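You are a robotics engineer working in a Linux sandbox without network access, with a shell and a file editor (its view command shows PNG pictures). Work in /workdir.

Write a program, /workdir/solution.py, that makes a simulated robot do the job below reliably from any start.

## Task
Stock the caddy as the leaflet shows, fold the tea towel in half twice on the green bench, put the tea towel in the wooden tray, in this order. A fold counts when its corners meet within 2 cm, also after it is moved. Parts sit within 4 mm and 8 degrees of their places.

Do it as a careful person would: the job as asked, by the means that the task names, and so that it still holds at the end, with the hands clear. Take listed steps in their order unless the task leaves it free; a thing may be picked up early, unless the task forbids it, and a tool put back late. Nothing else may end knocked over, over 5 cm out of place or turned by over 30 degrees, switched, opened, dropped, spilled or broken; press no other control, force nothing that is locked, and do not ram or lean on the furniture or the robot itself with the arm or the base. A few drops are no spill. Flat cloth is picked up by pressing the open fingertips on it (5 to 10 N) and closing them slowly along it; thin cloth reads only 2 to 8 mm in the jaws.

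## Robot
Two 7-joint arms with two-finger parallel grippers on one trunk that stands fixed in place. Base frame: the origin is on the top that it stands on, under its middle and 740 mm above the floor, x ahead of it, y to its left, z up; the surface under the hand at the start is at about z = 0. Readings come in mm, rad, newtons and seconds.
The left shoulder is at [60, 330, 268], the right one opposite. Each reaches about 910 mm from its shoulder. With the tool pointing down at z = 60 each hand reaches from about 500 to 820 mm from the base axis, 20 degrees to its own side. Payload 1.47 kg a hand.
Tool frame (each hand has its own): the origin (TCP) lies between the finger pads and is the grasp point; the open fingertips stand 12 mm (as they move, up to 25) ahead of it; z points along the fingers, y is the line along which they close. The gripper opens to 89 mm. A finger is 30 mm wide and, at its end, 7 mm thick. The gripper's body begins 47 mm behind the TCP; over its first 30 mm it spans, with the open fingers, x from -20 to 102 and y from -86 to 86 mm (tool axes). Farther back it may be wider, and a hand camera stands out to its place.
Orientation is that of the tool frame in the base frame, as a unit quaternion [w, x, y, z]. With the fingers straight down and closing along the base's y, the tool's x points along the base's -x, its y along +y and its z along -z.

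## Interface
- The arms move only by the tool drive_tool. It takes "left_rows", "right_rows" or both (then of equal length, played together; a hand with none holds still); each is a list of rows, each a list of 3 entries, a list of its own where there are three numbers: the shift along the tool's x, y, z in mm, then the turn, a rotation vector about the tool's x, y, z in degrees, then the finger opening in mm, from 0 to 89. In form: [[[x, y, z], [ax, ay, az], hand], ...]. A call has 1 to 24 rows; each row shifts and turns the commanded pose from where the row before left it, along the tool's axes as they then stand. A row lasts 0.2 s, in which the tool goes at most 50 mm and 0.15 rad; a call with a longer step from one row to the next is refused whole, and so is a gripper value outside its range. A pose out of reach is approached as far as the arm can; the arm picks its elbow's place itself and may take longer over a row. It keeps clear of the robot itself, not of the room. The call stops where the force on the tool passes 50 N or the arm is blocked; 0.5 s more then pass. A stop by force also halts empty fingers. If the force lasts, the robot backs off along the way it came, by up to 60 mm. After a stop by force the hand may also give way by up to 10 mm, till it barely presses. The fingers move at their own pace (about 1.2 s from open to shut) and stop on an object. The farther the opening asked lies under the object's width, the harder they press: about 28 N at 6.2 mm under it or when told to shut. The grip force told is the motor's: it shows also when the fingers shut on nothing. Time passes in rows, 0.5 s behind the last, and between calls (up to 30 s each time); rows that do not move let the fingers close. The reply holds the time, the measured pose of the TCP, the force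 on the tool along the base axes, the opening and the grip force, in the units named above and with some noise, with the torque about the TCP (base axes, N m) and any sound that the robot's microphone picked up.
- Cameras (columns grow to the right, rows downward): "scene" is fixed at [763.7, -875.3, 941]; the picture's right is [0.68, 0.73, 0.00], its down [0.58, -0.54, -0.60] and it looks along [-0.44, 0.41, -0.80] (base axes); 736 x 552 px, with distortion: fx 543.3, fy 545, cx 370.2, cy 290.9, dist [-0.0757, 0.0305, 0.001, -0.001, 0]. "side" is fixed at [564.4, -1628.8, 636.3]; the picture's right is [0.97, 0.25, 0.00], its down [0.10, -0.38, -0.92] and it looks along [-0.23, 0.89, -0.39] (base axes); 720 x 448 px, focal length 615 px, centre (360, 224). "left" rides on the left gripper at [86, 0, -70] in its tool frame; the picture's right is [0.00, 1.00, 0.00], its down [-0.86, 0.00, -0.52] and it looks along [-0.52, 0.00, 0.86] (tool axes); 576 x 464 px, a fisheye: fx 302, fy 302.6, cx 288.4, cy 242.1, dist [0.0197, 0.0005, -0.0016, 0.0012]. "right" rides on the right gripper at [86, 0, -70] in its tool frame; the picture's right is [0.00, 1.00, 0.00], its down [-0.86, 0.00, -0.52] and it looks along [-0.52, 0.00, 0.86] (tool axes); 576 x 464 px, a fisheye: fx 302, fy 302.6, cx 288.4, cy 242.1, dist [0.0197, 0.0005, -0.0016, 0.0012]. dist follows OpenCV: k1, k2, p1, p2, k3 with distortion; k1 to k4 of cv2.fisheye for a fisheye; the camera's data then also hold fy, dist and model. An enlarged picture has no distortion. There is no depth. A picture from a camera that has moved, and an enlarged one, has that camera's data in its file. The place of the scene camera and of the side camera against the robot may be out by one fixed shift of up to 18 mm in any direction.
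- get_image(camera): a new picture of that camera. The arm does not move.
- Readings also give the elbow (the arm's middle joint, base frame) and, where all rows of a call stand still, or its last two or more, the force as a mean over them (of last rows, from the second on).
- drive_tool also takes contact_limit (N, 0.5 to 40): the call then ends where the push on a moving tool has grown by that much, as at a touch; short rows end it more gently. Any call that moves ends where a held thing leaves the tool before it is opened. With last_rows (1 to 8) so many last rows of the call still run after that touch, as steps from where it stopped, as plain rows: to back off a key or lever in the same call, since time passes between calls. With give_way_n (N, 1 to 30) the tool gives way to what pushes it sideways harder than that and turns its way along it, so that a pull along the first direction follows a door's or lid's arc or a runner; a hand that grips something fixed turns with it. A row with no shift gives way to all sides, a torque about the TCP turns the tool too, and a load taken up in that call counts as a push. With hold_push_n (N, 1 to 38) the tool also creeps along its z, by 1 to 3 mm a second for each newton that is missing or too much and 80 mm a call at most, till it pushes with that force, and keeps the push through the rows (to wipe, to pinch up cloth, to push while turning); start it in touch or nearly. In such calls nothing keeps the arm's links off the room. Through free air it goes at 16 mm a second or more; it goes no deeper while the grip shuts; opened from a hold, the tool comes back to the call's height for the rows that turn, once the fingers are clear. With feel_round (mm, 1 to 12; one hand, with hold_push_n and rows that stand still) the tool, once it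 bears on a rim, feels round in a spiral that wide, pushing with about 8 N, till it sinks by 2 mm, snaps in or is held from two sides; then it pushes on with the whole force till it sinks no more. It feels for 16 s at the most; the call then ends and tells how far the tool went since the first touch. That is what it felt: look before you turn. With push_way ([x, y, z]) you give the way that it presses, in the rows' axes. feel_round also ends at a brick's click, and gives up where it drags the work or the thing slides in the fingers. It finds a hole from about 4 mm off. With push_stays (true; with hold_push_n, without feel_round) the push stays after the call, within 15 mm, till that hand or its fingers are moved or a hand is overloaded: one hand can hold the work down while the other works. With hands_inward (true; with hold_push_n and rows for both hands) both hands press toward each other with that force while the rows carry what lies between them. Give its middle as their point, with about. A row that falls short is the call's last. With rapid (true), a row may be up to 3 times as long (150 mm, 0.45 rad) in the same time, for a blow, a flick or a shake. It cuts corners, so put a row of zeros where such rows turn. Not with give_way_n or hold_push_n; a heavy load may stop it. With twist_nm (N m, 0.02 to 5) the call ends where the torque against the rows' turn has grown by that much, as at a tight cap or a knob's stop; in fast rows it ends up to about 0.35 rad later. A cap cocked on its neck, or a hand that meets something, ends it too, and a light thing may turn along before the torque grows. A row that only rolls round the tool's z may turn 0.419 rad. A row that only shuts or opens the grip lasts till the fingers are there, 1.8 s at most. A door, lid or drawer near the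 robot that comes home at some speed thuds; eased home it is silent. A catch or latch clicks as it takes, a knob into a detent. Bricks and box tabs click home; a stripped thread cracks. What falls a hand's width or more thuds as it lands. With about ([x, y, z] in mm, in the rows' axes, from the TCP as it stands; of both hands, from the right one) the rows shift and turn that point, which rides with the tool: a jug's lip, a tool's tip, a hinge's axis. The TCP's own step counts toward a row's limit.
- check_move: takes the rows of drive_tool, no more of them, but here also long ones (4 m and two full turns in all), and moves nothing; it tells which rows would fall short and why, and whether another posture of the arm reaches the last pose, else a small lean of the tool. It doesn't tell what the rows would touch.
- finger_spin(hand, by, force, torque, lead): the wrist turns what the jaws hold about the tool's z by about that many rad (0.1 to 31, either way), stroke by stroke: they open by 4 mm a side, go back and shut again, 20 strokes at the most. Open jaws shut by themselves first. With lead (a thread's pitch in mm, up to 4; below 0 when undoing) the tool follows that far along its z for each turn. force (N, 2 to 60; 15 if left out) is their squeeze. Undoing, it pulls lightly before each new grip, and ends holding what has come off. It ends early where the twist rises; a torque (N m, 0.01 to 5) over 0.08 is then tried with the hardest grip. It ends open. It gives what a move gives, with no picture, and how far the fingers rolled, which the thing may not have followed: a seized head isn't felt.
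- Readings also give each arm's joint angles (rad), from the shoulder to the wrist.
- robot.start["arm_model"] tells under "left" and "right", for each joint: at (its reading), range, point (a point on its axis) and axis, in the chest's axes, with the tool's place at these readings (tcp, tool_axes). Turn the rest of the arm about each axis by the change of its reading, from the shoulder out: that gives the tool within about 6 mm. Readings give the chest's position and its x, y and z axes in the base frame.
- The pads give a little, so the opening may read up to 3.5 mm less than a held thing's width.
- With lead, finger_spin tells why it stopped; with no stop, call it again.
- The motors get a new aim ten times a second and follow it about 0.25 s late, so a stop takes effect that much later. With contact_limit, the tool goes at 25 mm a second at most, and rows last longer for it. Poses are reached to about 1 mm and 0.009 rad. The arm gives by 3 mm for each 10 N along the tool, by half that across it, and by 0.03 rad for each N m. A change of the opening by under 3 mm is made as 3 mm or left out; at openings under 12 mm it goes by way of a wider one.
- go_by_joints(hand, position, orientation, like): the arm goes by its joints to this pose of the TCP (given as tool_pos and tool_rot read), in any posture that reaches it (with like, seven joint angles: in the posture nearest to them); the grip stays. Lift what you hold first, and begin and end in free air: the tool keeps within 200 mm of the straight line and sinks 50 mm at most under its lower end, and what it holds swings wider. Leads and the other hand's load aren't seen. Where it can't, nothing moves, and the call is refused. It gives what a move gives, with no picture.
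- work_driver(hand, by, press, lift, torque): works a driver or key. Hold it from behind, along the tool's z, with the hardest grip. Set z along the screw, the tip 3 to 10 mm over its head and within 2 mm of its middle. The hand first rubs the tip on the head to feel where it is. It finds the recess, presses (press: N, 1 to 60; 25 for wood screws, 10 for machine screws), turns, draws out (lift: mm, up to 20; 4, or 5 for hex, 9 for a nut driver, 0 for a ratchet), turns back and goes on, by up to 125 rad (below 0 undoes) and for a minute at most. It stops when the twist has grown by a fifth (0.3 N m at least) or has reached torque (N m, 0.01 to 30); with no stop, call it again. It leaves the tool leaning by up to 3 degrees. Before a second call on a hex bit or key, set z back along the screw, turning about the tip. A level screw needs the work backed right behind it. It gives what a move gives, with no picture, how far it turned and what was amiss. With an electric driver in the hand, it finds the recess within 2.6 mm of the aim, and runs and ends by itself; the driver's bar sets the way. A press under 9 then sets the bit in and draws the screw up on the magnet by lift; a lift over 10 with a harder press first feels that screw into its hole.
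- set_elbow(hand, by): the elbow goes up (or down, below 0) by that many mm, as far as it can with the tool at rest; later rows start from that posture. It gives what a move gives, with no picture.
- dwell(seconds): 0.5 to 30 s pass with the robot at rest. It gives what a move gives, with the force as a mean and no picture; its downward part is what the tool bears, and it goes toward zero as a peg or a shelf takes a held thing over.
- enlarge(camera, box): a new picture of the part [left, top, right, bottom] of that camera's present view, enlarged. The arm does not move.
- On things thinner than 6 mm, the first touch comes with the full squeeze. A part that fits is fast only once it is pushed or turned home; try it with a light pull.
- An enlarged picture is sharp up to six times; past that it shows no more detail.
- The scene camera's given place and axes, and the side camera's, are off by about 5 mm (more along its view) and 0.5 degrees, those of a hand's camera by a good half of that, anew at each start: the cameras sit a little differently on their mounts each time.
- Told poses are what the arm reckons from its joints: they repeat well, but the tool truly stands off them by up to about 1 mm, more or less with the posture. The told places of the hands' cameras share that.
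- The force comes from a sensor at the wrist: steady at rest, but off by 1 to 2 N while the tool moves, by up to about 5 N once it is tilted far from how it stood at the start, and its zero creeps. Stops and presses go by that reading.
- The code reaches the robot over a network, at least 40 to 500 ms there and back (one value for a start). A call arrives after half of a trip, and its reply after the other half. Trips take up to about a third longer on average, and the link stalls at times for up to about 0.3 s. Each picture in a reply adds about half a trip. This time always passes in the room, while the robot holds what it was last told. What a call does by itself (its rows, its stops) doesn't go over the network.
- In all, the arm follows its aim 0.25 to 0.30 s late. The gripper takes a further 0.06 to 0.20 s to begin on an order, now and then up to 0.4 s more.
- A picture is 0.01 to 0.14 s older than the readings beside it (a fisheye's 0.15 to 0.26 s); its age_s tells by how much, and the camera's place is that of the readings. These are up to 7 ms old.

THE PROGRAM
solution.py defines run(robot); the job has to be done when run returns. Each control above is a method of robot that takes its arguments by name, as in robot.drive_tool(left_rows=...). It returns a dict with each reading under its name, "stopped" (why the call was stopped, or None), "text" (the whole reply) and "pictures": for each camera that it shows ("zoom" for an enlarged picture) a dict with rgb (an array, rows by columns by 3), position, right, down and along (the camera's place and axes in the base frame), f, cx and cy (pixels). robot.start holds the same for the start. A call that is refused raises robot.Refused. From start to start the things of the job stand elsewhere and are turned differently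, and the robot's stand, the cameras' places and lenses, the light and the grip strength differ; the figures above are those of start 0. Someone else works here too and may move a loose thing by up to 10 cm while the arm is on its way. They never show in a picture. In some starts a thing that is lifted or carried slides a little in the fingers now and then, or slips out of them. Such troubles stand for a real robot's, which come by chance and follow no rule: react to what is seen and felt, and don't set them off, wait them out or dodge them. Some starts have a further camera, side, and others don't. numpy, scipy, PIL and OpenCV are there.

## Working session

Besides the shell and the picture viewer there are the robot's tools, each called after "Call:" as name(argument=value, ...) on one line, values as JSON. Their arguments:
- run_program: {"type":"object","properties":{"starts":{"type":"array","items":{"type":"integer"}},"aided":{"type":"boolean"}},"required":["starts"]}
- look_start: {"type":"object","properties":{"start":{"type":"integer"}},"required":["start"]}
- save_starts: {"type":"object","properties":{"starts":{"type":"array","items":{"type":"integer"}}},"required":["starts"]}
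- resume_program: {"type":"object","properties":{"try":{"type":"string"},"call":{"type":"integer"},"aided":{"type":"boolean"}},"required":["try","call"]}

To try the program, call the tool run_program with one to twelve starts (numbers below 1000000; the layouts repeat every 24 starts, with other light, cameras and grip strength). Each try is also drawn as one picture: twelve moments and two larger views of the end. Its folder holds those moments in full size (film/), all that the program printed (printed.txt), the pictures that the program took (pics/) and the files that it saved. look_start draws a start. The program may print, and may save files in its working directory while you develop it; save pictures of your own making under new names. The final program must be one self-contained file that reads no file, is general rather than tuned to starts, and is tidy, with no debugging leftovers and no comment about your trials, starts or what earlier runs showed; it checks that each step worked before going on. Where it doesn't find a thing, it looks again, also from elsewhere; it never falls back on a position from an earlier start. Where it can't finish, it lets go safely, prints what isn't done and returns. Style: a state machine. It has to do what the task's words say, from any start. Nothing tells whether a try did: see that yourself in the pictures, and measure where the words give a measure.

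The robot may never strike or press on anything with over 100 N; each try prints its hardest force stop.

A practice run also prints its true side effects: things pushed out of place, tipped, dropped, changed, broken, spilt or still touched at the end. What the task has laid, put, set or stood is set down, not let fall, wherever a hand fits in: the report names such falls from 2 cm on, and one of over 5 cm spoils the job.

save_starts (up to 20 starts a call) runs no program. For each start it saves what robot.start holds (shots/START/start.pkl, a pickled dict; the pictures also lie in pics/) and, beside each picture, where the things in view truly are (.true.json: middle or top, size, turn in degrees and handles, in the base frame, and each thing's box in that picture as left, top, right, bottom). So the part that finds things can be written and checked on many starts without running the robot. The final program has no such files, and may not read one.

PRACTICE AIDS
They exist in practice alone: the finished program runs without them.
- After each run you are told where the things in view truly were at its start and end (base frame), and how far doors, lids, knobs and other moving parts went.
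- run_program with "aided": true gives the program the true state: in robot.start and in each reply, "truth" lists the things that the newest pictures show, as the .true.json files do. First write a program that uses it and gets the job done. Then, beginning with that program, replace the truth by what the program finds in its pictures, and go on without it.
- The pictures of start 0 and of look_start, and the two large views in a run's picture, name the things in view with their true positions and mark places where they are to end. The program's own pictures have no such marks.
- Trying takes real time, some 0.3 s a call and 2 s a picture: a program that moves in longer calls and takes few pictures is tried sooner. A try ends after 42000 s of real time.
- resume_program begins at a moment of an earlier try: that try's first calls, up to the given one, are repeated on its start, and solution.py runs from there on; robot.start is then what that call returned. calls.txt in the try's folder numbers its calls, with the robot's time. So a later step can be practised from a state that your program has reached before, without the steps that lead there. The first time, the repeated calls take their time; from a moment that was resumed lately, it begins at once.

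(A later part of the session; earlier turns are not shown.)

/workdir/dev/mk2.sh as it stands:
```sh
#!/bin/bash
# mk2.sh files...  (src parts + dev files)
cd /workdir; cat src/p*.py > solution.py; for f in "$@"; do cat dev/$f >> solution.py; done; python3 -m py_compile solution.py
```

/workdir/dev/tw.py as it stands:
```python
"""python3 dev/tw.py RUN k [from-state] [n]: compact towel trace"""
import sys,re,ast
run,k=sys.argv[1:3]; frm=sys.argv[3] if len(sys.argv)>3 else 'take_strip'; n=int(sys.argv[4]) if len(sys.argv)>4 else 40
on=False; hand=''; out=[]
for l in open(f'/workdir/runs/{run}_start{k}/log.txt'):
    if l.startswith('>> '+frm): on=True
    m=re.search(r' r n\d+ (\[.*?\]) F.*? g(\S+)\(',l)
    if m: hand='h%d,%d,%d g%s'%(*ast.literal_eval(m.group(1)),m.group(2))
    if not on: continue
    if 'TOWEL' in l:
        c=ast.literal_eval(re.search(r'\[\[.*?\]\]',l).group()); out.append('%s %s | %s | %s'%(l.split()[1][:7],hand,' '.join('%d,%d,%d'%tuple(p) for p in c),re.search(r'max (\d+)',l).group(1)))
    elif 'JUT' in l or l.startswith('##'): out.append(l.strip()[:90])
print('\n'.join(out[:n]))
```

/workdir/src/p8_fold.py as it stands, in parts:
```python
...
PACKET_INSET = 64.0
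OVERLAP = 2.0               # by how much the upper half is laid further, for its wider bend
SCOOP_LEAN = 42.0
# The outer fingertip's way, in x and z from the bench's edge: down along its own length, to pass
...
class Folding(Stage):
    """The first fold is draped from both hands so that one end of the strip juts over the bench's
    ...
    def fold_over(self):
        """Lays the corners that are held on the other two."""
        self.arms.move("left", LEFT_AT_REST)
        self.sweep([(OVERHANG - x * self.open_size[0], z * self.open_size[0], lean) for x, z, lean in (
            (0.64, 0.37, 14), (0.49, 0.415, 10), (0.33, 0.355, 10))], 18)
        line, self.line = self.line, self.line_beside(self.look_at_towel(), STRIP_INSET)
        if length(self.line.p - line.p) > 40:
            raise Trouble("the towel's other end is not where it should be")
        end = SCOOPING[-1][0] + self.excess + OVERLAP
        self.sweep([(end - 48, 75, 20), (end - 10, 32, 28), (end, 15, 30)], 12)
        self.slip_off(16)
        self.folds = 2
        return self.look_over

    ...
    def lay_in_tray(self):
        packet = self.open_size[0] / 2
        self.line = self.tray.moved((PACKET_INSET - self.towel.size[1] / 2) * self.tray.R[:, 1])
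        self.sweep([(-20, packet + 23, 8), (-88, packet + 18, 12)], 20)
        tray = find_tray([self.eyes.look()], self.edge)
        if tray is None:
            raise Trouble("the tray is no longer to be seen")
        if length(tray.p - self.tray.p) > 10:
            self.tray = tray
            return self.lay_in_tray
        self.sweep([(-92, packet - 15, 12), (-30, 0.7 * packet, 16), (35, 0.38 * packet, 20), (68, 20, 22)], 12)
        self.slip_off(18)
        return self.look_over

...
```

```bash
cd /workdir; cp -r src bak/src_025
for k in 0 1 3 5 6 7 8 10; do echo "== $k: $(grep -h JUT runs/025_start$k/log.txt | awk '{printf "%s ", $2}') $(grep -h '## PRINT' runs/025_start$k/log.txt)"; python3 dev/tw.py 025 $k drape 200 | grep -v JUT | awk '{s=$1; if (s!=p && p!="") print l; p=s; l=$0} END{print l}' | cut -c1-110; done
```

```text
== 0: 28.5 42.7 37.7 37.7 38.7 37.6 31.6 31.6 31.6 31.6 27.5 27.5 20.5  
drape h286,-111,135 g24.1 | 546,-245,-10 544,-237,-10 187,-238,1 185,-245,3 | 361
take_st h569,-175,55 g2.4 | 574,-246,45 573,-236,42 226,-239,1 227,-246,3 | 351
turn_st h243,-176,119 g2.4 | 235,-249,111 238,-239,110 537,-233,-4 536,-238,-5 | 324
fold_ov h557,-167,73 g16.4 | 545,-238,-3 545,-229,-3 538,-234,-5 536,-239,-6 | 14
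lift_ou h387,-175,227 g4.5 | 384,-240,223 386,-229,222 389,-234,213 393,-239,210 | 17
lay_in_ h418,3,83 g17.5 | 414,-63,10 414,-53,9 409,-57,7 407,-62,6 | 12
## END
== 1: 21.9 41.9 34.9 35.9 37.9 37.9 36.9 31.9 32.9 30.9 29.9 26.9  
drape h286,-106,134 g24.0 | 543,-243,-2 539,-237,-3 180,-237,1 180,-242,3 | 363
take_st h567,-168,55 g2.4 | 574,-243,37 571,-236,34 218,-235,1 220,-241,3 | 358
turn_st h245,-166,118 g2.4 | 240,-243,106 242,-235,104 541,-230,-8 539,-237,-10 | 322
fold_ov h570,-165,72 g15.6 | 546,-240,-10 543,-233,-9 541,-230,-14 538,-237,-14 | 12
lift_ou h388,-169,227 g4.5 | 378,-240,227 382,-231,224 389,-229,222 397,-234,219 | 21
lay_in_ h420,7,82 g18.0 | 424,-61,11 420,-54,9 420,-51,8 416,-57,6 | 11
## END
== 3: 32.5 47.6 41.6 43.6 40.5 36.5 36.5 31.5 30.5 29.4 22.4  
drape h287,-110,136 g24.0 | 547,-244,-10 544,-239,-10 187,-241,1 186,-246,3 | 361
take_st h569,-174,55 g2.8 | 573,-245,46 574,-238,40 224,-241,1 226,-246,3 | 352
turn_st h240,-175,116 g2.8 | 235,-247,110 236,-241,107 535,-235,-3 533,-241,-3 | 321
fold_ov h554,-169,73 g15.6 | 542,-241,2 540,-234,1 536,-235,-4 534,-241,-5 | 11
lift_ou h389,-179,227 g4.4 | 381,-242,220 384,-235,216 392,-235,212 393,-241,210 | 16
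lay_in_ h418,1,81 g18.4 | 411,-61,10 409,-55,9 407,-54,7 406,-61,6 | 9
## END
== 5: 28.5 39.5 43.5 34.5 38.5 39.5 32.5 32.5 31.5 33.5 32.5 29.5 25.5  
drape h286,-107,134 g24.4 | 547,-243,-7 543,-237,-7 185,-235,1 185,-244,3 | 362
take_st h570,-171,56 g2.3 | 573,-244,45 570,-236,40 219,-232,1 222,-241,3 | 357
turn_st h243,-174,116 g2.3 | 234,-248,106 237,-239,104 539,-232,-6 537,-237,-6 | 325
fold_ov h564,-165,71 g15.6 | 545,-237,-2 542,-230,-2 540,-232,-8 538,-238,-8 | 11
lift_ou h389,-171,228 g4.4 | 379,-237,223 383,-229,218 389,-232,217 391,-237,212 | 16
lay_in_ h418,2,81 g17.9 | 415,-63,10 413,-56,9 412,-57,7 409,-63,6 | 9
## END
== 6: 29.8 44.0 41.0 36.9 36.9 36.9 30.9 30.9 30.9 31.9 30.8 26.8  
drape h287,-110,135 g24.0 | 547,-244,-11 544,-236,-11 187,-236,1 187,-244,3 | 360
take_st h570,-173,54 g2.4 | 576,-243,45 574,-233,42 227,-238,1 229,-246,3 | 352
turn_st h247,-175,119 g2.4 | 240,-247,115 242,-237,112 541,-233,-8 539,-240,-9 | 325
fold_ov h564,-168,72 g16.1 | 548,-238,-12 547,-230,-12 540,-234,-15 539,-240,-17 | 14
lift_ou h388,-177,227 g4.3 | 378,-241,229 383,-231,227 389,-236,221 395,-241,218 | 20
lay_in_ h418,0,81 g17.5 | 421,-62,10 418,-53,9 416,-57,8 413,-63,6 | 12
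## END
== 7: 28.5 44.5 42.5 42.5 39.5 35.5 34.5 30.5 30.5 21.5  
drape h287,-109,135 g24.0 | 546,-244,-6 543,-240,-7 183,-238,1 184,-244,3 | 363
take_st h570,-174,55 g2.4 | 573,-243,44 573,-238,38 221,-238,1 225,-244,3 | 355
turn_st h246,-174,119 g2.4 | 240,-244,112 241,-239,108 536,-235,-3 533,-242,-4 | 318
fold_ov h560,-171,72 g16.4 | 543,-240,2 538,-236,1 536,-236,-3 533,-242,-4 | 12
lift_ou h390,-177,227 g4.4 | 384,-241,220 386,-237,214 392,-236,212 396,-241,207 | 18
lay_in_ h420,1,82 g18.0 | 412,-63,11 408,-59,9 408,-57,7 404,-64,6 | 9
## END
== 8: 27.5 38.6 36.6 37.6 37.6 36.6 31.6 30.6 31.6 29.5 28.5 19.5  
drape h287,-109,135 g24.0 | 546,-245,-8 544,-235,-8 186,-237,1 185,-243,3 | 361
take_st h570,-175,55 g2.4 | 567,-248,48 568,-236,43 221,-233,1 223,-239,3 | 350
turn_st h248,-177,118 g2.4 | 241,-250,112 245,-237,107 536,-229,-4 534,-238,-5 | 318
fold_ov h559,-166,74 g15.6 | 543,-236,-1 540,-225,-1 536,-229,-4 534,-238,-5 | 15
lift_ou h390,-173,228 g4.0 | 380,-237,221 385,-225,216 392,-229,211 395,-237,208 | 20
lay_in_ h420,1,82 g17.6 | 413,-60,10 409,-49,9 407,-52,8 404,-61,6 | 13
## END
== 10: 29.2 45.2 40.2 42.2 41.2 36.2 36.2 33.2 32.2 32.2 24.2  
drape h286,-109,135 g23.9 | 545,-244,-5 542,-240,-5 182,-238,1 183,-244,3 | 363
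take_st h569,-174,56 g2.3 | 573,-245,44 572,-239,41 222,-238,1 225,-245,3 | 354
turn_st h242,-174,118 g2.3 | 236,-246,110 237,-240,107 536,-235,-4 534,-241,-5 | 321
fold_ov h561,-171,72 g15.6 | 544,-242,1 541,-235,0 536,-235,-4 534,-241,-5 | 12
lift_ou h388,-177,228 g4.4 | 380,-242,223 383,-236,219 393,-235,212 394,-240,210 | 19
lay_in_ h418,1,82 g17.9 | 414,-64,11 411,-57,9 408,-56,7 406,-62,6 | 11
## END
```

View /workdir/runs/025_start1/film.png

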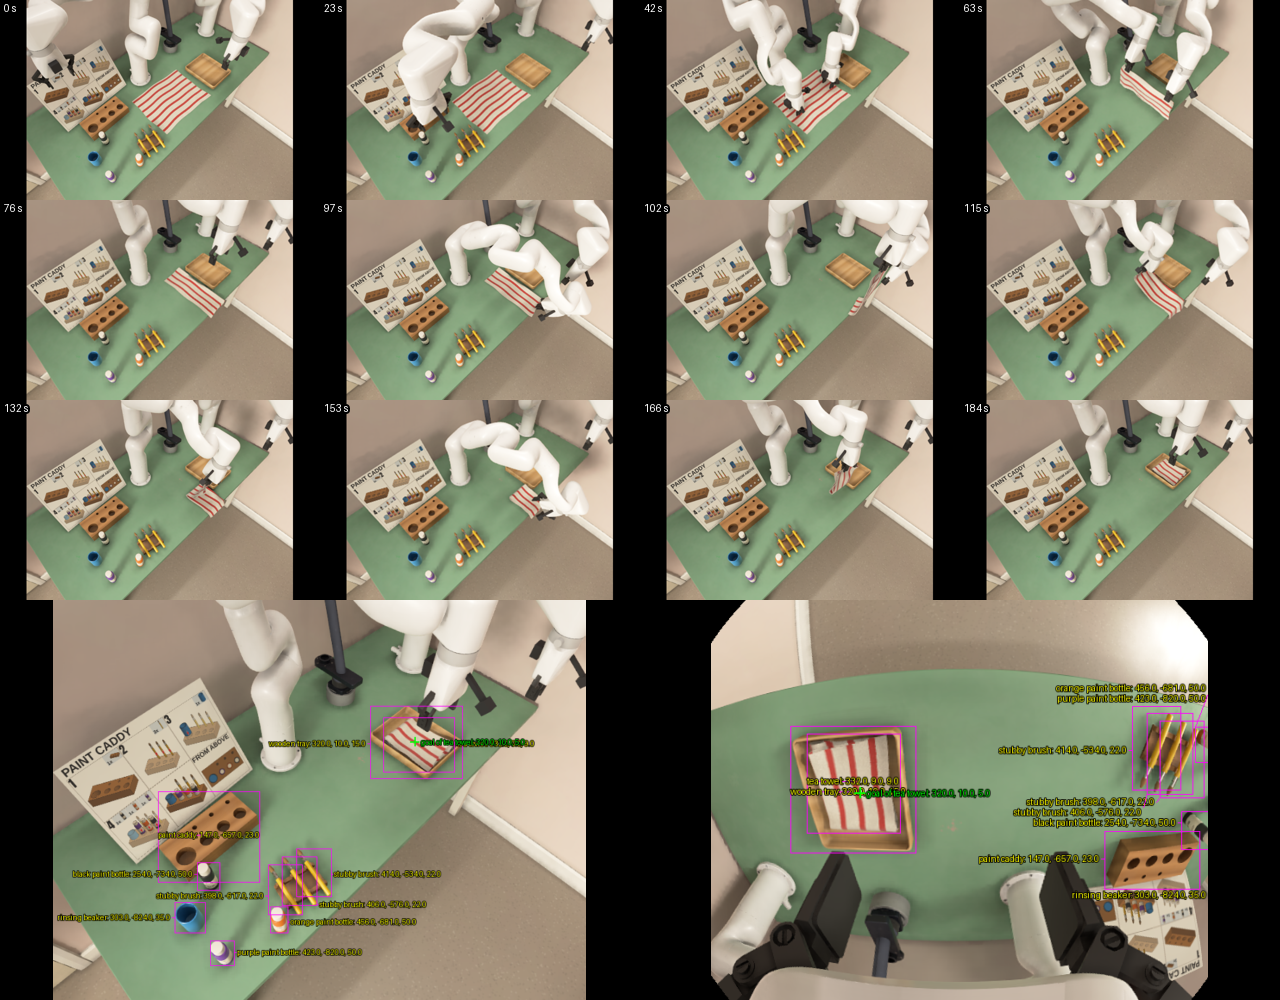

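```bash
cd /workdir; python3 - <<'E'
p='src/p8_fold.py'; s=open(p).read()
s=s.replace("OVERLAP = 2.0               # by how much the upper half is laid further, for its wider bend\n","")
s=s.replace(" + self.excess + OVERLAP"," + self.excess")
s=s.replace("(35, 0.38 * packet, 20), (68, 20, 22)","(33, 0.38 * packet, 20), (66, 20, 22)")
open(p,'w').write(s)
E
cat > dev/cadonly.py <<'E'

# ---- dev: caddy only
Folding.begin = lambda self: None
E
cat dev/brief.sh; dev/mk2.sh cadonly.py log.py
```

```text
#!/bin/bash
# brief.sh run-prefix
for d in /workdir/runs/$1_*; do echo "== $d"; grep -E '^(>>|##)' $d/log.txt | awk '/^##/{printf "\n%s\n",$0; next}{s=$2; if(s=="approach") printf "\n[%s %s %s] ",$3,$4,$5; else printf "%s ",substr(s,1,4)}' | cut -c1-260; echo; done
```

Call:
run_program(starts=[24,26,28,29,30,31,32,34,35,36,37,38], aided=true)

```text
start 24: the program ran to its end; ended at 311 s after 165 calls; force stops 0; side effects: none; picture: runs/026_start24/film.png
truly, at the start (base frame, mm): paint caddy middle [183.0, -655.0, 23.0], turned 106.0 degrees; rinsing beaker middle [331.0, -815.0, 35.0], turned 63.0 degrees; purple paint bottle middle [430.0, -783.0, 50.0], turned 177.0 degrees; orange paint bottle middle [425.0, -700.0, 50.0], turned 159.0 degrees; black paint bottle middle [365.0, -703.0, 50.0], turned -179.0 degrees; stubby brush middle [392.0, -639.0, 22.0], turned 99.0 degrees; stubby brush middle [385.0, -597.0, 22.0], turned 99.0 degrees; stubby brush middle [378.0, -556.0, 22.0], turned 99.0 degrees; tea towel middle [300.0, -306.0, 1.0], its own corners [[449.0, -121.0, 1.0], [166.0, -119.0, 1.0], [157.0, -482.0, 1.0], [440.0, -485.0, 1.0]], 100% lying open; green bench top [170.0, -280.0, 0.0], turned 90.0 degrees; towel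 tray top [320.0, 10.0, 5.0], turned 90.0 degrees; leaflet middle [-30.0, -709.0, 133.0], turned 90.0 degrees; wooden tray middle [320.0, 10.0, 15.0], turned 90.0 degrees; brush rest middle [395.0, -596.0, 12.0], turned 99.0 degrees
truly, at the end (base frame, mm): paint caddy middle [183.0, -655.0, 23.0], turned 106.0 degrees; rinsing beaker middle [224.0, -732.0, 55.0], turned 63.0 degrees; purple paint bottle middle [206.0, -668.0, 70.0], turned 171.0 degrees; orange paint bottle middle [191.0, -615.0, 70.0], turned 171.0 degrees; black paint bottle middle [174.0, -562.0, 70.0], turned -165.0 degrees; stubby brush middle [155.0, -683.0, 83.0], turned 83.0 degrees; stubby brush middle [141.0, -630.0, 83.0], turned 113.0 degrees; stubby brush middle [124.0, -576.0, 83.0], turned 110.0 degrees; tea towel middle [300.0, -306.0, 1.0], its own corners [[449.0, -121.0, 1.0], [166.0, -119.0, 1.0], [157.0, -482.0, 1.0], [440.0, -485.0, 1.0]], 100% lying open; green bench top [170.0, -280.0, 0.0], turned 90.0 degrees; towel tray top [320.0, 10.0, 5.0], turned 90.0 degrees; brush rest middle [395.0, -594.0, 12.0], turned 100.0 degrees; wooden tray middle [320.0, 10.0, 15.0], turned 90.0 degrees

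start 26: the program ran to its end; ended at 416 s after 198 calls; force stops 0; side effects: none; picture: runs/026_start26/film.png
truly, at the start (base frame, mm): paint caddy middle [162.0, -681.0, 23.0], turned 90.0 degrees; rinsing beaker middle [330.0, -733.0, 35.0], turned 93.0 degrees; purple paint bottle middle [425.0, -835.0, 50.0], turned 171.0 degrees; orange paint bottle middle [474.0, -712.0, 50.0], turned -174.0 degrees; black paint bottle middle [265.0, -722.0, 50.0], turned -157.0 degrees; stubby brush middle [402.0, -619.0, 22.0], turned 110.0 degrees; stubby brush middle [388.0, -580.0, 22.0], turned 110.0 degrees; stubby brush middle [374.0, -540.0, 22.0], turned 110.0 degrees; tea towel middle [300.0, -306.0, 1.0], its own corners [[449.0, -121.0, 1.0], [166.0, -119.0, 1.0], [157.0, -482.0, 1.0], [440.0, -485.0, 1.0]], 100% lying open; green bench top [170.0, -280.0, 0.0], turned 90.0 degrees; towel tray top [320.0, 10.0, 5.0], turned 90.0 degrees; leaflet middle [-25.0, -631.0, 133.0], turned 86.0 degrees; wooden tray middle [320.0, 10.0, 15.0], turned 90.0 degrees
truly, at the end (base frame, mm): paint caddy middle [162.0, -681.0, 23.0], turned 90.0 degrees; rinsing beaker middle [181.0, -766.0, 55.0], turned 93.0 degrees; purple paint bottle middle [180.0, -701.0, 70.0], turned 171.0 degrees; orange paint bottle middle [181.0, -645.0, 70.0], turned -173.0 degrees; black paint bottle middle [181.0, -589.0, 70.0], turned -112.0 degrees; stubby brush middle [128.0, -589.0, 83.0], turned 93.0 degrees; stubby brush middle [128.0, -645.0, 83.0], turned 100.0 degrees; stubby brush middle [128.0, -701.0, 83.0], turned -3.0 degrees; tea towel middle [300.0, -306.0, 1.0], its own corners [[449.0, -121.0, 1.0], [166.0, -119.0, 1.0], [157.0, -482.0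, 1.0], [440.0, -485.0, 1.0]], 100% lying open; green bench top [170.0, -280.0, 0.0], turned 90.0 degrees; towel tray top [320.0, 10.0, 5.0], turned 90.0 degrees; brush rest middle [397.0, -577.0, 12.0], turned 110.0 degrees; wooden tray middle [320.0, 10.0, 15.0], turned 90.0 degrees

start 28: the program ran to its end; ended at 256 s after 151 calls; force stops 0; side effects: none; picture: runs/026_start28/film.png
truly, at the start (base frame, mm): paint caddy middle [155.0, -664.0, 23.0], turned 78.0 degrees; rinsing beaker middle [307.0, -774.0, 35.0], turned 100.0 degrees; purple paint bottle middle [331.0, -856.0, 50.0], turned -142.0 degrees; orange paint bottle middle [398.0, -725.0, 50.0], turned -159.0 degrees; black paint bottle middle [317.0, -693.0, 50.0], turned 168.0 degrees; stubby brush middle [431.0, -611.0, 22.0], turned 112.0 degrees; stubby brush middle [416.0, -572.0, 22.0], turned 112.0 degrees; stubby brush middle [401.0, -533.0, 22.0], turned 112.0 degrees; tea towel middle [300.0, -306.0, 1.0], its own corners [[449.0, -121.0, 1.0], [166.0, -119.0, 1.0], [157.0, -482.0, 1.0], [441.0, -484.0, 1.0]], 100% lying open; green bench top [170.0, -280.0, 0.0], turned 90.0 degrees; towel tray top [320.0, 10.0, 5.0], turned 90.0 degrees; leaflet middle [-37.0, -630.0, 133.0], turned 90.0 degrees; wooden tray middle [320.0, 10.0, 15.0], turned 90.0 degrees
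truly, at the end (base frame, mm): paint caddy middle [155.0, -664.0, 23.0], turned 78.0 degrees; rinsing beaker middle [156.0, -750.0, 55.0], turned 44.0 degrees; purple paint bottle middle [169.0, -686.0, 70.0], turned -143.0 degrees; orange paint bottle middle [179.0, -632.0, 70.0], turned -174.0 degrees; black paint bottle middle [191.0, -578.0, 70.0], turned 154.0 degrees; stubby brush middle [118.0, -677.0, 83.0], turned 49.0 degrees; stubby brush middle [129.0, -622.0, 83.0], turned 49.0 degrees; stubby brush middle [140.0, -566.0, 83.0], turned 75.0 degrees; tea towel middle [300.0, -306.0, 1.0], its own corners [[449.0, -121.0, 1.0], [166.0, -119.0, 1.0], [157.0, -482.0, 1.0], [441.0, -484.0, 1.0]], 100% lying open; green bench top [170.0, -280.0, 0.0], turned 90.0 degrees; towel tray top [320.0, 10.0, 5.0], turned 90.0 degrees; brush rest middle [426.0, -569.0, 12.0], turned 112.0 degrees; wooden tray middle [320.0, 10.0, 15.0], turned 90.0 degrees

start 29: the program ran to its end; ended at 255 s after 160 calls; force stops 0; side effects: none; picture: runs/026_start29/film.png
truly, at the start (base frame, mm): paint caddy middle [169.0, -614.0, 23.0], turned 91.0 degrees; rinsing beaker middle [197.0, -850.0, 35.0], turned 82.0 degrees; purple paint bottle middle [465.0, -760.0, 50.0], turned -170.0 degrees; orange paint bottle middle [393.0, -692.0, 50.0], turned 168.0 degrees; black paint bottle middle [336.0, -712.0, 50.0], turned 172.0 degrees; stubby brush middle [430.0, -621.0, 22.0], turned 82.0 degrees; stubby brush middle [436.0, -580.0, 22.0], turned 82.0 degrees; stubby brush middle [442.0, -538.0, 22.0], turned 82.0 degrees; tea towel middle [300.0, -306.0, 1.0], its own corners [[449.0, -121.0, 1.0], [166.0, -119.0, 1.0], [157.0, -482.0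, 1.0], [441.0, -484.0, 1.0]], 100% lying open; green bench top [170.0, -280.0, 0.0], turned 90.0 degrees; towel tray top [320.0, 10.0, 5.0], turned 90.0 degrees; leaflet middle [-44.0, -644.0, 133.0], turned 95.0 degrees; wooden tray middle [320.0, 10.0, 15.0], turned 90.0 degrees
truly, at the end (base frame, mm): paint caddy middle [169.0, -614.0, 23.0], turned 91.0 degrees; rinsing beaker middle [188.0, -700.0, 55.0], turned 81.0 degrees; purple paint bottle middle [187.0, -635.0, 70.0], turned -170.0 degrees; orange paint bottle middle [187.0, -578.0, 70.0], turned 169.0 degrees; black paint bottle middle [186.0, -522.0, 70.0], turned 156.0 degrees; stubby brush middle [136.0, -635.0, 83.0], turned 59.0 degrees; stubby brush middle [134.0, -579.0, 83.0], turned 59.0 degrees; stubby brush middle [134.0, -523.0, 83.0], turned 92.0 degrees; tea towel middle [300.0, -306.0, 1.0], its own corners [[449.0, -121.0, 1.0], [166.0, -119.0, 1.0], [157.0, -482.0, 1.0], [441.0, -484.0, 1.0]], 100% lying open; green bench top [170.0, -280.0, 0.0], turned 90.0 degrees; towel tray top [320.0, 10.0, 5.0], turned 90.0 degrees; brush rest middle [446.0, -584.0, 12.0], turned 82.0 degrees; wooden tray middle [320.0, 10.0, 15.0], turned 90.0 degrees

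start 30: the program ran to its end; ended at 277 s after 139 calls; force stops 0; side effects: none; picture: runs/026_start30/film.png
truly, at the start (base frame, mm): paint caddy middle [144.0, -642.0, 23.0], turned 84.0 degrees; rinsing beaker middle [298.0, -745.0, 35.0], turned 74.0 degrees; purple paint bottle middle [330.0, -871.0, 50.0], turned -179.0 degrees; orange paint bottle middle [452.0, -731.0, 50.0], turned -169.0 degrees; black paint bottle middle [381.0, -713.0, 50.0], turned -158.0 degrees; stubby brush middle [391.0, -611.0, 22.0], turned 57.0 degrees; stubby brush middle [414.0, -576.0, 22.0], turned 57.0 degrees; stubby brush middle [437.0, -541.0, 22.0], turned 57.0 degrees; tea towel middle [300.0, -306.0, 1.0], its own corners [[449.0, -121.0, 1.0], [166.0, -119.0, 1.0], [157.0, -482.0, 1.0], [441.0, -484.0, 1.0]], 100% lying open; green bench top [170.0, -280.0, 0.0], turned 90.0 degrees; towel tray top [320.0, 10.0, 5.0], turned 90.0 degrees; leaflet middle [-59.0, -673.0, 133.0], turned 89.0 degrees; wooden tray middle [320.0, 10.0, 15.0], turned 90.0 degrees
truly, at the end (base frame, mm): paint caddy middle [144.0, -642.0, 23.0], turned 84.0 degrees; rinsing beaker middle [298.0, -745.0, 35.0], turned 74.0 degrees; purple paint bottle middle [330.0, -871.0, 50.0], turned -179.0 degrees; orange paint bottle middle [452.0, -731.0, 50.0], turned -169.0 degrees; black paint bottle middle [381.0, -713.0, 50.0], turned -158.0 degrees; stubby brush middle [390.0, -611.0, 22.0], turned 57.0 degrees; stubby brush middle [120.0, -547.0, 83.0], turned 92.0 degrees; stubby brush middle [114.0, -603.0, 83.0], turned 77.0 degrees; tea towel middle [300.0, -306.0, 1.0], its own corners [[449.0, -121.0, 1.0], [166.0, -119.0, 1.0], [157.0, -482.0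, 1.0], [441.0, -484.0, 1.0]], 100% lying open; green bench top [170.0, -280.0, 0.0], turned 90.0 degrees; towel tray top [320.0, 10.0, 5.0], turned 90.0 degrees; brush rest middle [422.0, -582.0, 12.0], turned 57.0 degrees; wooden tray middle [320.0, 10.0, 15.0], turned 90.0 degrees

start 31: the program ran to its end; ended at 187 s after 105 calls; force stops 0; side effects: none; picture: runs/026_start31/film.png
truly, at the start (base frame, mm): paint caddy middle [219.0, -618.0, 23.0], turned 92.0 degrees; rinsing beaker middle [310.0, -783.0, 35.0], turned 95.0 degrees; purple paint bottle middle [396.0, -845.0, 50.0], turned 180.0 degrees; orange paint bottle middle [417.0, -736.0, 50.0], turned 161.0 degrees; black paint bottle middle [352.0, -685.0, 50.0], turned 157.0 degrees; stubby brush middle [406.0, -604.0, 22.0], turned 65.0 degrees; stubby brush middle [424.0, -566.0, 22.0], turned 65.0 degrees; stubby brush middle [442.0, -528.0, 22.0], turned 65.0 degrees; tea towel middle [300.0, -306.0, 1.0], its own corners [[449.0, -121.0, 1.0], [166.0, -119.0, 1.0], [157.0, -482.0, 1.0], [441.0, -484.0, 1.0]], 100% lying open; green bench top [170.0, -280.0, 0.0], turned 90.0 degrees; towel tray top [320.0, 10.0, 5.0], turned 90.0 degrees; leaflet middle [-28.0, -660.0, 133.0], turned 89.0 degrees; wooden tray middle [320.0, 10.0, 15.0], turned 90.0 degrees
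truly, at the end (base frame, mm): paint caddy middle [219.0, -618.0, 23.0], turned 92.0 degrees; rinsing beaker middle [310.0, -783.0, 35.0], turned 95.0 degrees; purple paint bottle middle [396.0, -845.0, 50.0], turned 180.0 degrees; orange paint bottle middle [417.0, -736.0, 50.0], turned 161.0 degrees; black paint bottle middle [352.0, -685.0, 50.0], turned 157.0 degrees; stubby brush middle [406.0, -604.0, 22.0], turned 65.0 degrees; stubby brush middle [424.0, -566.0, 22.0], turned 65.0 degrees; stubby brush middle [442.0, -528.0, 22.0], turned 65.0 degrees; tea towel middle [300.0, -306.0, 1.0], its own corners [[449.0, -121.0, 1.0], [166.0, -119.0, 1.0], [157.0, -482.0, 1.0], [441.0, -484.0, 1.0]], 100% lying open; green bench top [170.0, -280.0, 0.0], turned 90.0 degrees; towel tray top [320.0, 10.0, 5.0], turned 90.0 degrees; brush rest middle [433.0, -571.0, 12.0], turned 65.0 degrees; wooden tray middle [320.0, 10.0, 15.0], turned 90.0 degrees

start 32: the program ran to its end; ended at 293 s after 152 calls; force stops 0; side effects: none; picture: runs/026_start32/film.png
truly, at the start (base frame, mm): paint caddy middle [135.0, -666.0, 23.0], turned 89.0 degrees; rinsing beaker middle [273.0, -841.0, 35.0], turned 100.0 degrees; purple paint bottle middle [372.0, -847.0, 50.0], turned -162.0 degrees; orange paint bottle middle [477.0, -713.0, 50.0], turned -169.0 degrees; black paint bottle middle [268.0, -733.0, 50.0], turned -160.0 degrees; stubby brush middle [357.0, -630.0, 22.0], turned 94.0 degrees; stubby brush middle [354.0, -588.0, 22.0], turned 94.0 degrees; stubby brush middle [352.0, -546.0, 22.0], turned 94.0 degrees; tea towel middle [300.0, -306.0, 1.0], its own corners [[449.0, -121.0, 1.0], [166.0, -119.0, 1.0], [157.0, -482.0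, 1.0], [441.0, -484.0, 1.0]], 100% lying open; green bench top [170.0, -280.0, 0.0], turned 90.0 degrees; towel tray top [320.0, 10.0, 5.0], turned 90.0 degrees; leaflet middle [-56.0, -667.0, 133.0], turned 88.0 degrees; wooden tray middle [320.0, 10.0, 15.0], turned 90.0 degrees
truly, at the end (base frame, mm): paint caddy middle [135.0, -666.0, 23.0], turned 89.0 degrees; rinsing beaker middle [152.0, -751.0, 55.0], turned 100.0 degrees; purple paint bottle middle [153.0, -686.0, 70.0], turned -162.0 degrees; orange paint bottle middle [153.0, -630.0, 70.0], turned -124.0 degrees; black paint bottle middle [154.0, -574.0, 70.0], turned -115.0 degrees; stubby brush middle [102.0, -629.0, 83.0], turned 97.0 degrees; stubby brush middle [102.0, -573.0, 83.0], turned 95.0 degrees; stubby brush middle [101.0, -686.0, 83.0], turned 96.0 degrees; tea towel middle [300.0, -306.0, 1.0], its own corners [[449.0, -121.0, 1.0], [166.0, -119.0, 1.0], [157.0, -482.0, 1.0], [441.0, -484.0, 1.0]], 100% lying open; green bench top [170.0, -280.0, 0.0], turned 90.0 degrees; towel tray top [320.0, 10.0, 5.0], turned 90.0 degrees; brush rest middle [364.0, -586.0, 12.0], turned 94.0 degrees; wooden tray middle [320.0, 10.0, 15.0], turned 90.0 degrees

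start 34: the program ran to its end; ended at 299 s after 150 calls; force stops 0; side effects: none; picture: runs/026_start34/film.png
truly, at the start (base frame, mm): paint caddy middle [178.0, -628.0, 23.0], turned 94.0 degrees; rinsing beaker middle [213.0, -796.0, 35.0], turned 102.0 degrees; purple paint bottle middle [417.0, -809.0, 50.0], turned 150.0 degrees; orange paint bottle middle [431.0, -737.0, 50.0], turned 170.0 degrees; black paint bottle middle [348.0, -700.0, 50.0], turned 149.0 degrees; stubby brush middle [424.0, -620.0, 22.0], turned 76.0 degrees; stubby brush middle [434.0, -579.0, 22.0], turned 76.0 degrees; stubby brush middle [444.0, -539.0, 22.0], turned 76.0 degrees; tea towel middle [300.0, -306.0, 1.0], its own corners [[449.0, -121.0, 1.0], [166.0, -119.0, 1.0], [157.0, -482.0, 1.0], [440.0, -485.0, 1.0]], 100% lying open; green bench top [170.0, -280.0, 0.0], turned 90.0 degrees; towel tray top [320.0, 10.0, 5.0], turned 90.0 degrees; leaflet middle [-37.0, -640.0, 133.0], turned 82.0 degrees; wooden tray middle [320.0, 10.0, 15.0], turned 90.0 degrees
truly, at the end (base frame, mm): paint caddy middle [178.0, -627.0, 23.0], turned 94.0 degrees; rinsing beaker middle [203.0, -710.0, 55.0], turned 161.0 degrees; purple paint bottle middle [198.0, -646.0, 70.0], turned 150.0 degrees; orange paint bottle middle [194.0, -590.0, 70.0], turned 172.0 degrees; black paint bottle middle [189.0, -534.0, 70.0], turned 148.0 degrees; stubby brush middle [146.0, -650.0, 83.0], turned 94.0 degrees; stubby brush middle [142.0, -594.0, 83.0], turned 42.0 degrees; stubby brush middle [138.0, -538.0, 83.0], turned 93.0 degrees; tea towel middle [300.0, -306.0, 1.0], its own corners [[449.0, -121.0, 1.0], [166.0, -119.0, 1.0], [157.0, -482.0,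 1.0], [440.0, -485.0, 1.0]], 100% lying open; green bench top [170.0, -280.0, 0.0], turned 90.0 degrees; towel tray top [320.0, 10.0, 5.0], turned 90.0 degrees; brush rest middle [443.0, -584.0, 12.0], turned 76.0 degrees; wooden tray middle [320.0, 10.0, 15.0], turned 90.0 degrees

start 35: the program ran to its end; ended at 163 s after 94 calls; force stops 0; side effects: none; picture: runs/026_start35/film.png
truly, at the start (base frame, mm): paint caddy middle [218.0, -646.0, 23.0], turned 94.0 degrees; rinsing beaker middle [218.0, -836.0, 35.0], turned 80.0 degrees; purple paint bottle middle [401.0, -755.0, 50.0], turned -169.0 degrees; orange paint bottle middle [473.0, -704.0, 50.0], turned -171.0 degrees; black paint bottle middle [340.0, -705.0, 50.0], turned -173.0 degrees; stubby brush middle [406.0, -637.0, 22.0], turned 102.0 degrees; stubby brush middle [398.0, -596.0, 22.0], turned 102.0 degrees; stubby brush middle [389.0, -555.0, 22.0], turned 102.0 degrees; tea towel middle [300.0, -306.0, 1.0], its own corners [[449.0, -121.0, 1.0], [166.0, -119.0, 1.0], [157.0, -482.0, 1.0], [441.0, -484.0, 1.0]], 100% lying open; green bench top [170.0, -280.0, 0.0], turned 90.0 degrees; towel tray top [320.0, 10.0, 5.0], turned 90.0 degrees; leaflet middle [2.0, -726.0, 133.0], turned 80.0 degrees; wooden tray middle [320.0, 10.0, 15.0], turned 90.0 degrees
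truly, at the end (base frame, mm): paint caddy middle [218.0, -646.0, 23.0], turned 94.0 degrees; rinsing beaker middle [218.0, -836.0, 35.0], turned 80.0 degrees; purple paint bottle middle [401.0, -755.0, 50.0], turned -169.0 degrees; orange paint bottle middle [473.0, -704.0, 50.0], turned -171.0 degrees; black paint bottle middle [340.0, -705.0, 50.0], turned -173.0 degrees; stubby brush middle [406.0, -637.0, 22.0], turned 102.0 degrees; stubby brush middle [398.0, -596.0, 22.0], turned 102.0 degrees; stubby brush middle [389.0, -555.0, 22.0], turned 102.0 degrees; tea towel middle [300.0, -306.0, 1.0], its own corners [[449.0, -121.0, 1.0], [166.0, -119.0, 1.0], [157.0, -482.0, 1.0], [441.0, -484.0, 1.0]], 100% lying open; green bench top [170.0, -280.0, 0.0], turned 90.0 degrees; towel tray top [320.0, 10.0, 5.0], turned 90.0 degrees; brush rest middle [408.0, -594.0, 12.0], turned 102.0 degrees; wooden tray middle [320.0, 10.0, 15.0], turned 90.0 degrees; leaflet middle [2.0, -726.0, 133.0], turned 80.0 degrees

start 36: the program ran to its end; ended at 148 s after 94 calls; force stops 0; side effects: none; picture: runs/026_start36/film.png
truly, at the start (base frame, mm): paint caddy middle [203.0, -634.0, 23.0], turned 96.0 degrees; rinsing beaker middle [382.0, -750.0, 35.0], turned 69.0 degrees; purple paint bottle middle [334.0, -856.0, 50.0], turned -148.0 degrees; orange paint bottle middle [455.0, -737.0, 50.0], turned -162.0 degrees; black paint bottle middle [311.0, -681.0, 50.0], turned -144.0 degrees; stubby brush middle [451.0, -624.0, 22.0], turned 123.0 degrees; stubby brush middle [428.0, -589.0, 22.0], turned 123.0 degrees; stubby brush middle [406.0, -553.0, 22.0], turned 123.0 degrees; tea towel middle [300.0, -306.0, 1.0], its own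 corners [[449.0, -121.0, 1.0], [166.0, -119.0, 1.0], [157.0, -482.0, 1.0], [441.0, -484.0, 1.0]], 100% lying open; green bench top [170.0, -280.0, 0.0], turned 90.0 degrees; towel tray top [320.0, 10.0, 5.0], turned 90.0 degrees; leaflet middle [-49.0, -621.0, 133.0], turned 87.0 degrees; wooden tray middle [320.0, 10.0, 15.0], turned 90.0 degrees
truly, at the end (base frame, mm): paint caddy middle [203.0, -634.0, 23.0], turned 96.0 degrees; rinsing beaker middle [382.0, -750.0, 35.0], turned 69.0 degrees; purple paint bottle middle [334.0, -856.0, 50.0], turned -148.0 degrees; orange paint bottle middle [455.0, -737.0, 50.0], turned -162.0 degrees; black paint bottle middle [311.0, -681.0, 50.0], turned -144.0 degrees; stubby brush middle [451.0, -624.0, 22.0], turned 123.0 degrees; stubby brush middle [428.0, -589.0, 22.0], turned 123.0 degrees; stubby brush middle [406.0, -553.0, 22.0], turned 123.0 degrees; tea towel middle [300.0, -306.0, 1.0], its own corners [[449.0, -121.0, 1.0], [166.0, -119.0, 1.0], [157.0, -482.0, 1.0], [441.0, -484.0, 1.0]], 100% lying open; green bench top [170.0, -280.0, 0.0], turned 90.0 degrees; towel tray top [320.0, 10.0, 5.0], turned 90.0 degrees; brush rest middle [437.0, -584.0, 12.0], turned 123.0 degrees; wooden tray middle [320.0, 10.0, 15.0], turned 90.0 degrees

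start 37: the program ran to its end; ended at 248 s after 153 calls; force stops 0; side effects: none; picture: runs/026_start37/film.png
truly, at the start (base frame, mm): paint caddy middle [225.0, -684.0, 23.0], turned 94.0 degrees; rinsing beaker middle [335.0, -772.0, 35.0], turned 97.0 degrees; purple paint bottle middle [461.0, -800.0, 50.0], turned 158.0 degrees; orange paint bottle middle [388.0, -683.0, 50.0], turned 170.0 degrees; black paint bottle middle [334.0, -698.0, 50.0], turned -171.0 degrees; stubby brush middle [422.0, -604.0, 22.0], turned 95.0 degrees; stubby brush middle [418.0, -562.0, 22.0], turned 95.0 degrees; stubby brush middle [414.0, -520.0, 22.0], turned 95.0 degrees; tea towel middle [300.0, -306.0, 1.0], its own corners [[449.0, -121.0, 1.0], [166.0, -119.0, 1.0], [157.0, -482.0, 1.0], [440.0, -485.0, 1.0]], 100% lying open; green bench top [170.0, -280.0, 0.0], turned 90.0 degrees; towel tray top [320.0, 10.0, 5.0], turned 90.0 degrees; leaflet middle [27.0, -632.0, 133.0], turned 85.0 degrees; wooden tray middle [320.0, 10.0, 15.0], turned 90.0 degrees
truly, at the end (base frame, mm): paint caddy middle [225.0, -684.0, 23.0], turned 94.0 degrees; rinsing beaker middle [250.0, -768.0, 55.0], turned 52.0 degrees; purple paint bottle middle [245.0, -703.0, 70.0], turned 156.0 degrees; orange paint bottle middle [241.0, -647.0, 70.0], turned 170.0 degrees; black paint bottle middle [236.0, -591.0, 70.0], turned -171.0 degrees; stubby brush middle [193.0, -707.0, 83.0], turned -30.0 degrees; stubby brush middle [188.0, -651.0, 83.0], turned 24.0 degrees; stubby brush middle [185.0, -595.0, 83.0], turned 89.0 degrees; tea towel middle [300.0, -306.0, 1.0], its own corners [[449.0, -121.0, 1.0], [166.0, -119.0, 1.0], [157.0, -482.0,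 1.0], [440.0, -485.0, 1.0]], 100% lying open; green bench top [170.0, -280.0, 0.0], turned 90.0 degrees; towel tray top [320.0, 10.0, 5.0], turned 90.0 degrees; brush rest middle [428.0, -566.0, 12.0], turned 95.0 degrees; wooden tray middle [320.0, 10.0, 15.0], turned 90.0 degrees; leaflet middle [30.0, -635.0, 133.0], turned 85.0 degrees

start 38: the program ran to its end; ended at 230 s after 124 calls; force stops 0; side effects: none; picture: runs/026_start38/film.png
truly, at the start (base frame, mm): paint caddy middle [169.0, -638.0, 23.0], turned 72.0 degrees; rinsing beaker middle [205.0, -842.0, 35.0], turned 52.0 degrees; purple paint bottle middle [400.0, -802.0, 50.0], turned 161.0 degrees; orange paint bottle middle [447.0, -728.0, 50.0], turned -178.0 degrees; black paint bottle middle [311.0, -707.0, 50.0], turned 155.0 degrees; stubby brush middle [382.0, -618.0, 22.0], turned 68.0 degrees; stubby brush middle [398.0, -579.0, 22.0], turned 68.0 degrees; stubby brush middle [414.0, -540.0, 22.0], turned 68.0 degrees; tea towel middle [300.0, -306.0, 1.0], its own corners [[449.0, -121.0, 1.0], [166.0, -119.0, 1.0], [157.0, -482.0, 1.0], [441.0, -484.0, 1.0]], 100% lying open; green bench top [170.0, -280.0, 0.0], turned 90.0 degrees; towel tray top [320.0, 10.0, 5.0], turned 90.0 degrees; leaflet middle [-52.0, -625.0, 133.0], turned 90.0 degrees; wooden tray middle [320.0, 10.0, 15.0], turned 90.0 degrees
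truly, at the end (base frame, mm): paint caddy middle [169.0, -638.0, 23.0], turned 72.0 degrees; rinsing beaker middle [205.0, -842.0, 35.0], turned 52.0 degrees; purple paint bottle middle [400.0, -802.0, 50.0], turned 161.0 degrees; orange paint bottle middle [447.0, -728.0, 50.0], turned -178.0 degrees; black paint bottle middle [311.0, -707.0, 50.0], turned 155.0 degrees; stubby brush middle [382.0, -618.0, 22.0], turned 68.0 degrees; stubby brush middle [166.0, -540.0, 83.0], turned 80.0 degrees; stubby brush middle [414.0, -540.0, 22.0], turned 68.0 degrees; tea towel middle [300.0, -306.0, 1.0], its own corners [[449.0, -121.0, 1.0], [166.0, -119.0, 1.0], [157.0, -482.0, 1.0], [441.0, -484.0, 1.0]], 100% lying open; green bench top [170.0, -280.0, 0.0], turned 90.0 degrees; towel tray top [320.0, 10.0, 5.0], turned 90.0 degrees; brush rest middle [407.0, -583.0, 12.0], turned 68.0 degrees; wooden tray middle [320.0, 10.0, 15.0], turned 90.0 degrees
```

```bash
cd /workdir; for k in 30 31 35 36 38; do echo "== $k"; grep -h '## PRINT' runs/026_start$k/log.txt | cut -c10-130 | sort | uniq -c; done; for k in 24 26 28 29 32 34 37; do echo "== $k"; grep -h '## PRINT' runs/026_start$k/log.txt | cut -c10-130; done
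```

```text
== 30
      1 Not done: the caddy is not stocked, and the tea towel is neither folded nor in the tray.
     12 approach: the brush is no longer where it was seen
      1 pick: the brush is not in the fingers
== 31
      1 Not done: the caddy is not stocked, and the tea towel is neither folded nor in the tray.
     13 approach: the brush is no longer where it was seen
== 35
      1 Not done: the caddy is not stocked, and the tea towel is neither folded nor in the tray.
     13 approach: the brush is no longer where it was seen
== 36
      1 Not done: the caddy is not stocked, and the tea towel is neither folded nor in the tray.
     13 approach: the brush is no longer where it was seen
== 38
      1 Not done: the caddy is not stocked, and the tea towel is neither folded nor in the tray.
     13 approach: the brush is no longer where it was seen
== 24
carry: stopped in row 6 (right hand): the held thing left the tool; the commanded pose is now the measured one
== 26
read_leaflet: the plan on the leaflet can't be read
approach: the brush is no longer where it was seen
approach: the brush is no longer where it was seen
approach: the brush is no longer where it was seen
approach: the brush is no longer where it was seen
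approach: the brush is no longer where it was seen
== 28
== 29
== 32
== 34
== 37
```

```bash
cd /workdir; sed -n 1,200p runs/026_start31/log.txt | grep -v '   pic' | cut -c1-200 | sed -n 8,48p
```

```text
      calibrate [ 0.36  0.37 -1.37] [-0.02  0.1  -0.09] 0.99880810488677
   go_by 23.2 r n0 [369.1, -689.8, 340.7] F[0.3, -0.2, 0.2] g88.8(0.0) q[0.5, 0.6, -1.7, 1.7, 0.5, 1.6, -1.3]  
>> read_leaflet 23.2 
   drive 25.1 r n5 [358.9, -524.2, 320.6] F[0.1, -0.2, 0.1] g88.8(0.0) q[1.1, 0.9, -2.2, 2.0, 0.6, 1.7, -1.2]  
>> survey 25.1 
   drive 27.7 r n5 [371.1, -690.5, 341.0] F[0.3, 0.2, 0.0] g88.8(0.1) q[0.5, 0.5, -1.7, 1.6, 0.5, 1.6, -1.2]  
      fit_caddy [ 220.27 -616.24   -0.47] d [ 0.69  0.21 -0.47] fit 0.82
   drive 30.2 r n5 [389.6, -539.9, 328.7] F[-0.2, 0.0, 0.0] g88.8(0.0) q[1.1, 0.8, -2.2, 2.0, 0.7, 1.6, -1.2]  
      fit_caddy [ 219.95 -616.36   -0.38] d [-0.33 -0.13  0.09] fit 0.82
      find_part brush [ 442.99 -526.2    20.74] 93deg fit 0.68
      find_part brush [ 407.01 -602.4    20.38] 94deg fit 0.64
      find_part brush [ 424.89 -564.47   20.55] 93deg fit 0.64
      find_part beaker [ 311.28 -781.58   34.46] 0deg fit 0.64
      find_part purple bottle [ 396.96 -842.96   49.36] 0deg fit 0.73
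      find_part orange bottle [ 418.01 -734.34   49.75] 0deg fit 0.63
      find_part black bottle [ 353.11 -682.94   49.95] 0deg fit 0.75
>> choose 30.2 
   drive 37.3 r n5 [371.5, -690.8, 339.6] F[0.4, -0.2, 0.0] g88.8(0.1) q[0.5, 0.5, -1.7, 1.6, 0.5, 1.6, -1.2]  
>> approach 37.3 brush
   drive 40.6 r n10 [421.3, -563.9, 104.7] F[0.2, -0.1, 0.0] g23.7(0.1) q[1.2, 0.7, -1.6, 2.7, 2.3, 0.7, -1.9]  
## PRINT approach: the brush is no longer where it was seen
>> recover 40.6 
   drive 43.2 r n5 [421.6, -562.8, 200.3] F[0.0, -0.2, -0.1] g23.7(0.0) q[1.6, 0.8, -2.1, 2.7, 1.8, 0.6, -1.5]  
>> survey 43.2 
   drive 46.7 r n10 [371.4, -690.3, 339.5] F[-0.1, 0.0, 0.1] g88.8(0.1) q[0.5, 0.3, -1.6, 1.7, 0.2, 1.5, -1.0]  
   go_by 48.7 r n0 [371.5, -690.4, 339.1] F[0.0, -0.1, -0.1] g88.8(0.0) q[0.5, 0.6, -1.7, 1.7, 0.5, 1.6, -1.3]  
      fit_caddy [ 219.18 -616.62   -0.11] d [-0.76 -0.25  0.27] fit 0.82
>> choose 48.7 
>> approach 48.7 brush
   drive 52.8 r n10 [439.6, -523.0, 105.3] F[0.0, -0.2, 0.0] g24.0(0.0) q[1.4, 0.9, -1.6, 2.7, 2.3, 0.7, -1.6]  
## PRINT approach: the brush is no longer where it was seen
>> recover 52.8 
   drive 55.4 r n5 [439.7, -523.0, 200.1] F[0.2, -0.1, -0.3] g24.0(0.1) q[1.6, 0.9, -2.0, 2.7, 1.8, 0.6, -1.2]  
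>> survey 55.4 
   drive 58.1 r n10 [369.8, -690.3, 340.4] F[0.4, 0.2, 0.1] g88.8(0.1) q[0.5, 0.3, -1.6, 1.7, 0.2, 1.5, -1.1]  
   go_by 59.3 r n0 [369.5, -690.3, 340.3] F[-0.1, 0.1, 0.1] g88.8(0.0) q[0.5, 0.6, -1.7, 1.7, 0.5, 1.6, -1.3]  
      fit_caddy [ 219.97 -616.45   -0.2 ] d [ 0.78  0.17 -0.09] fit 0.82
>> choose 59.3 
>> approach 59.3 brush
   drive 63.6 r n10 [439.5, -522.5, 104.6] F[0.0, -0.4, -0.1] g23.7(0.1) q[1.4, 0.9, -1.6, 2.7, 2.3, 0.7, -1.6]  
## PRINT approach: the brush is no longer where it was seen
```

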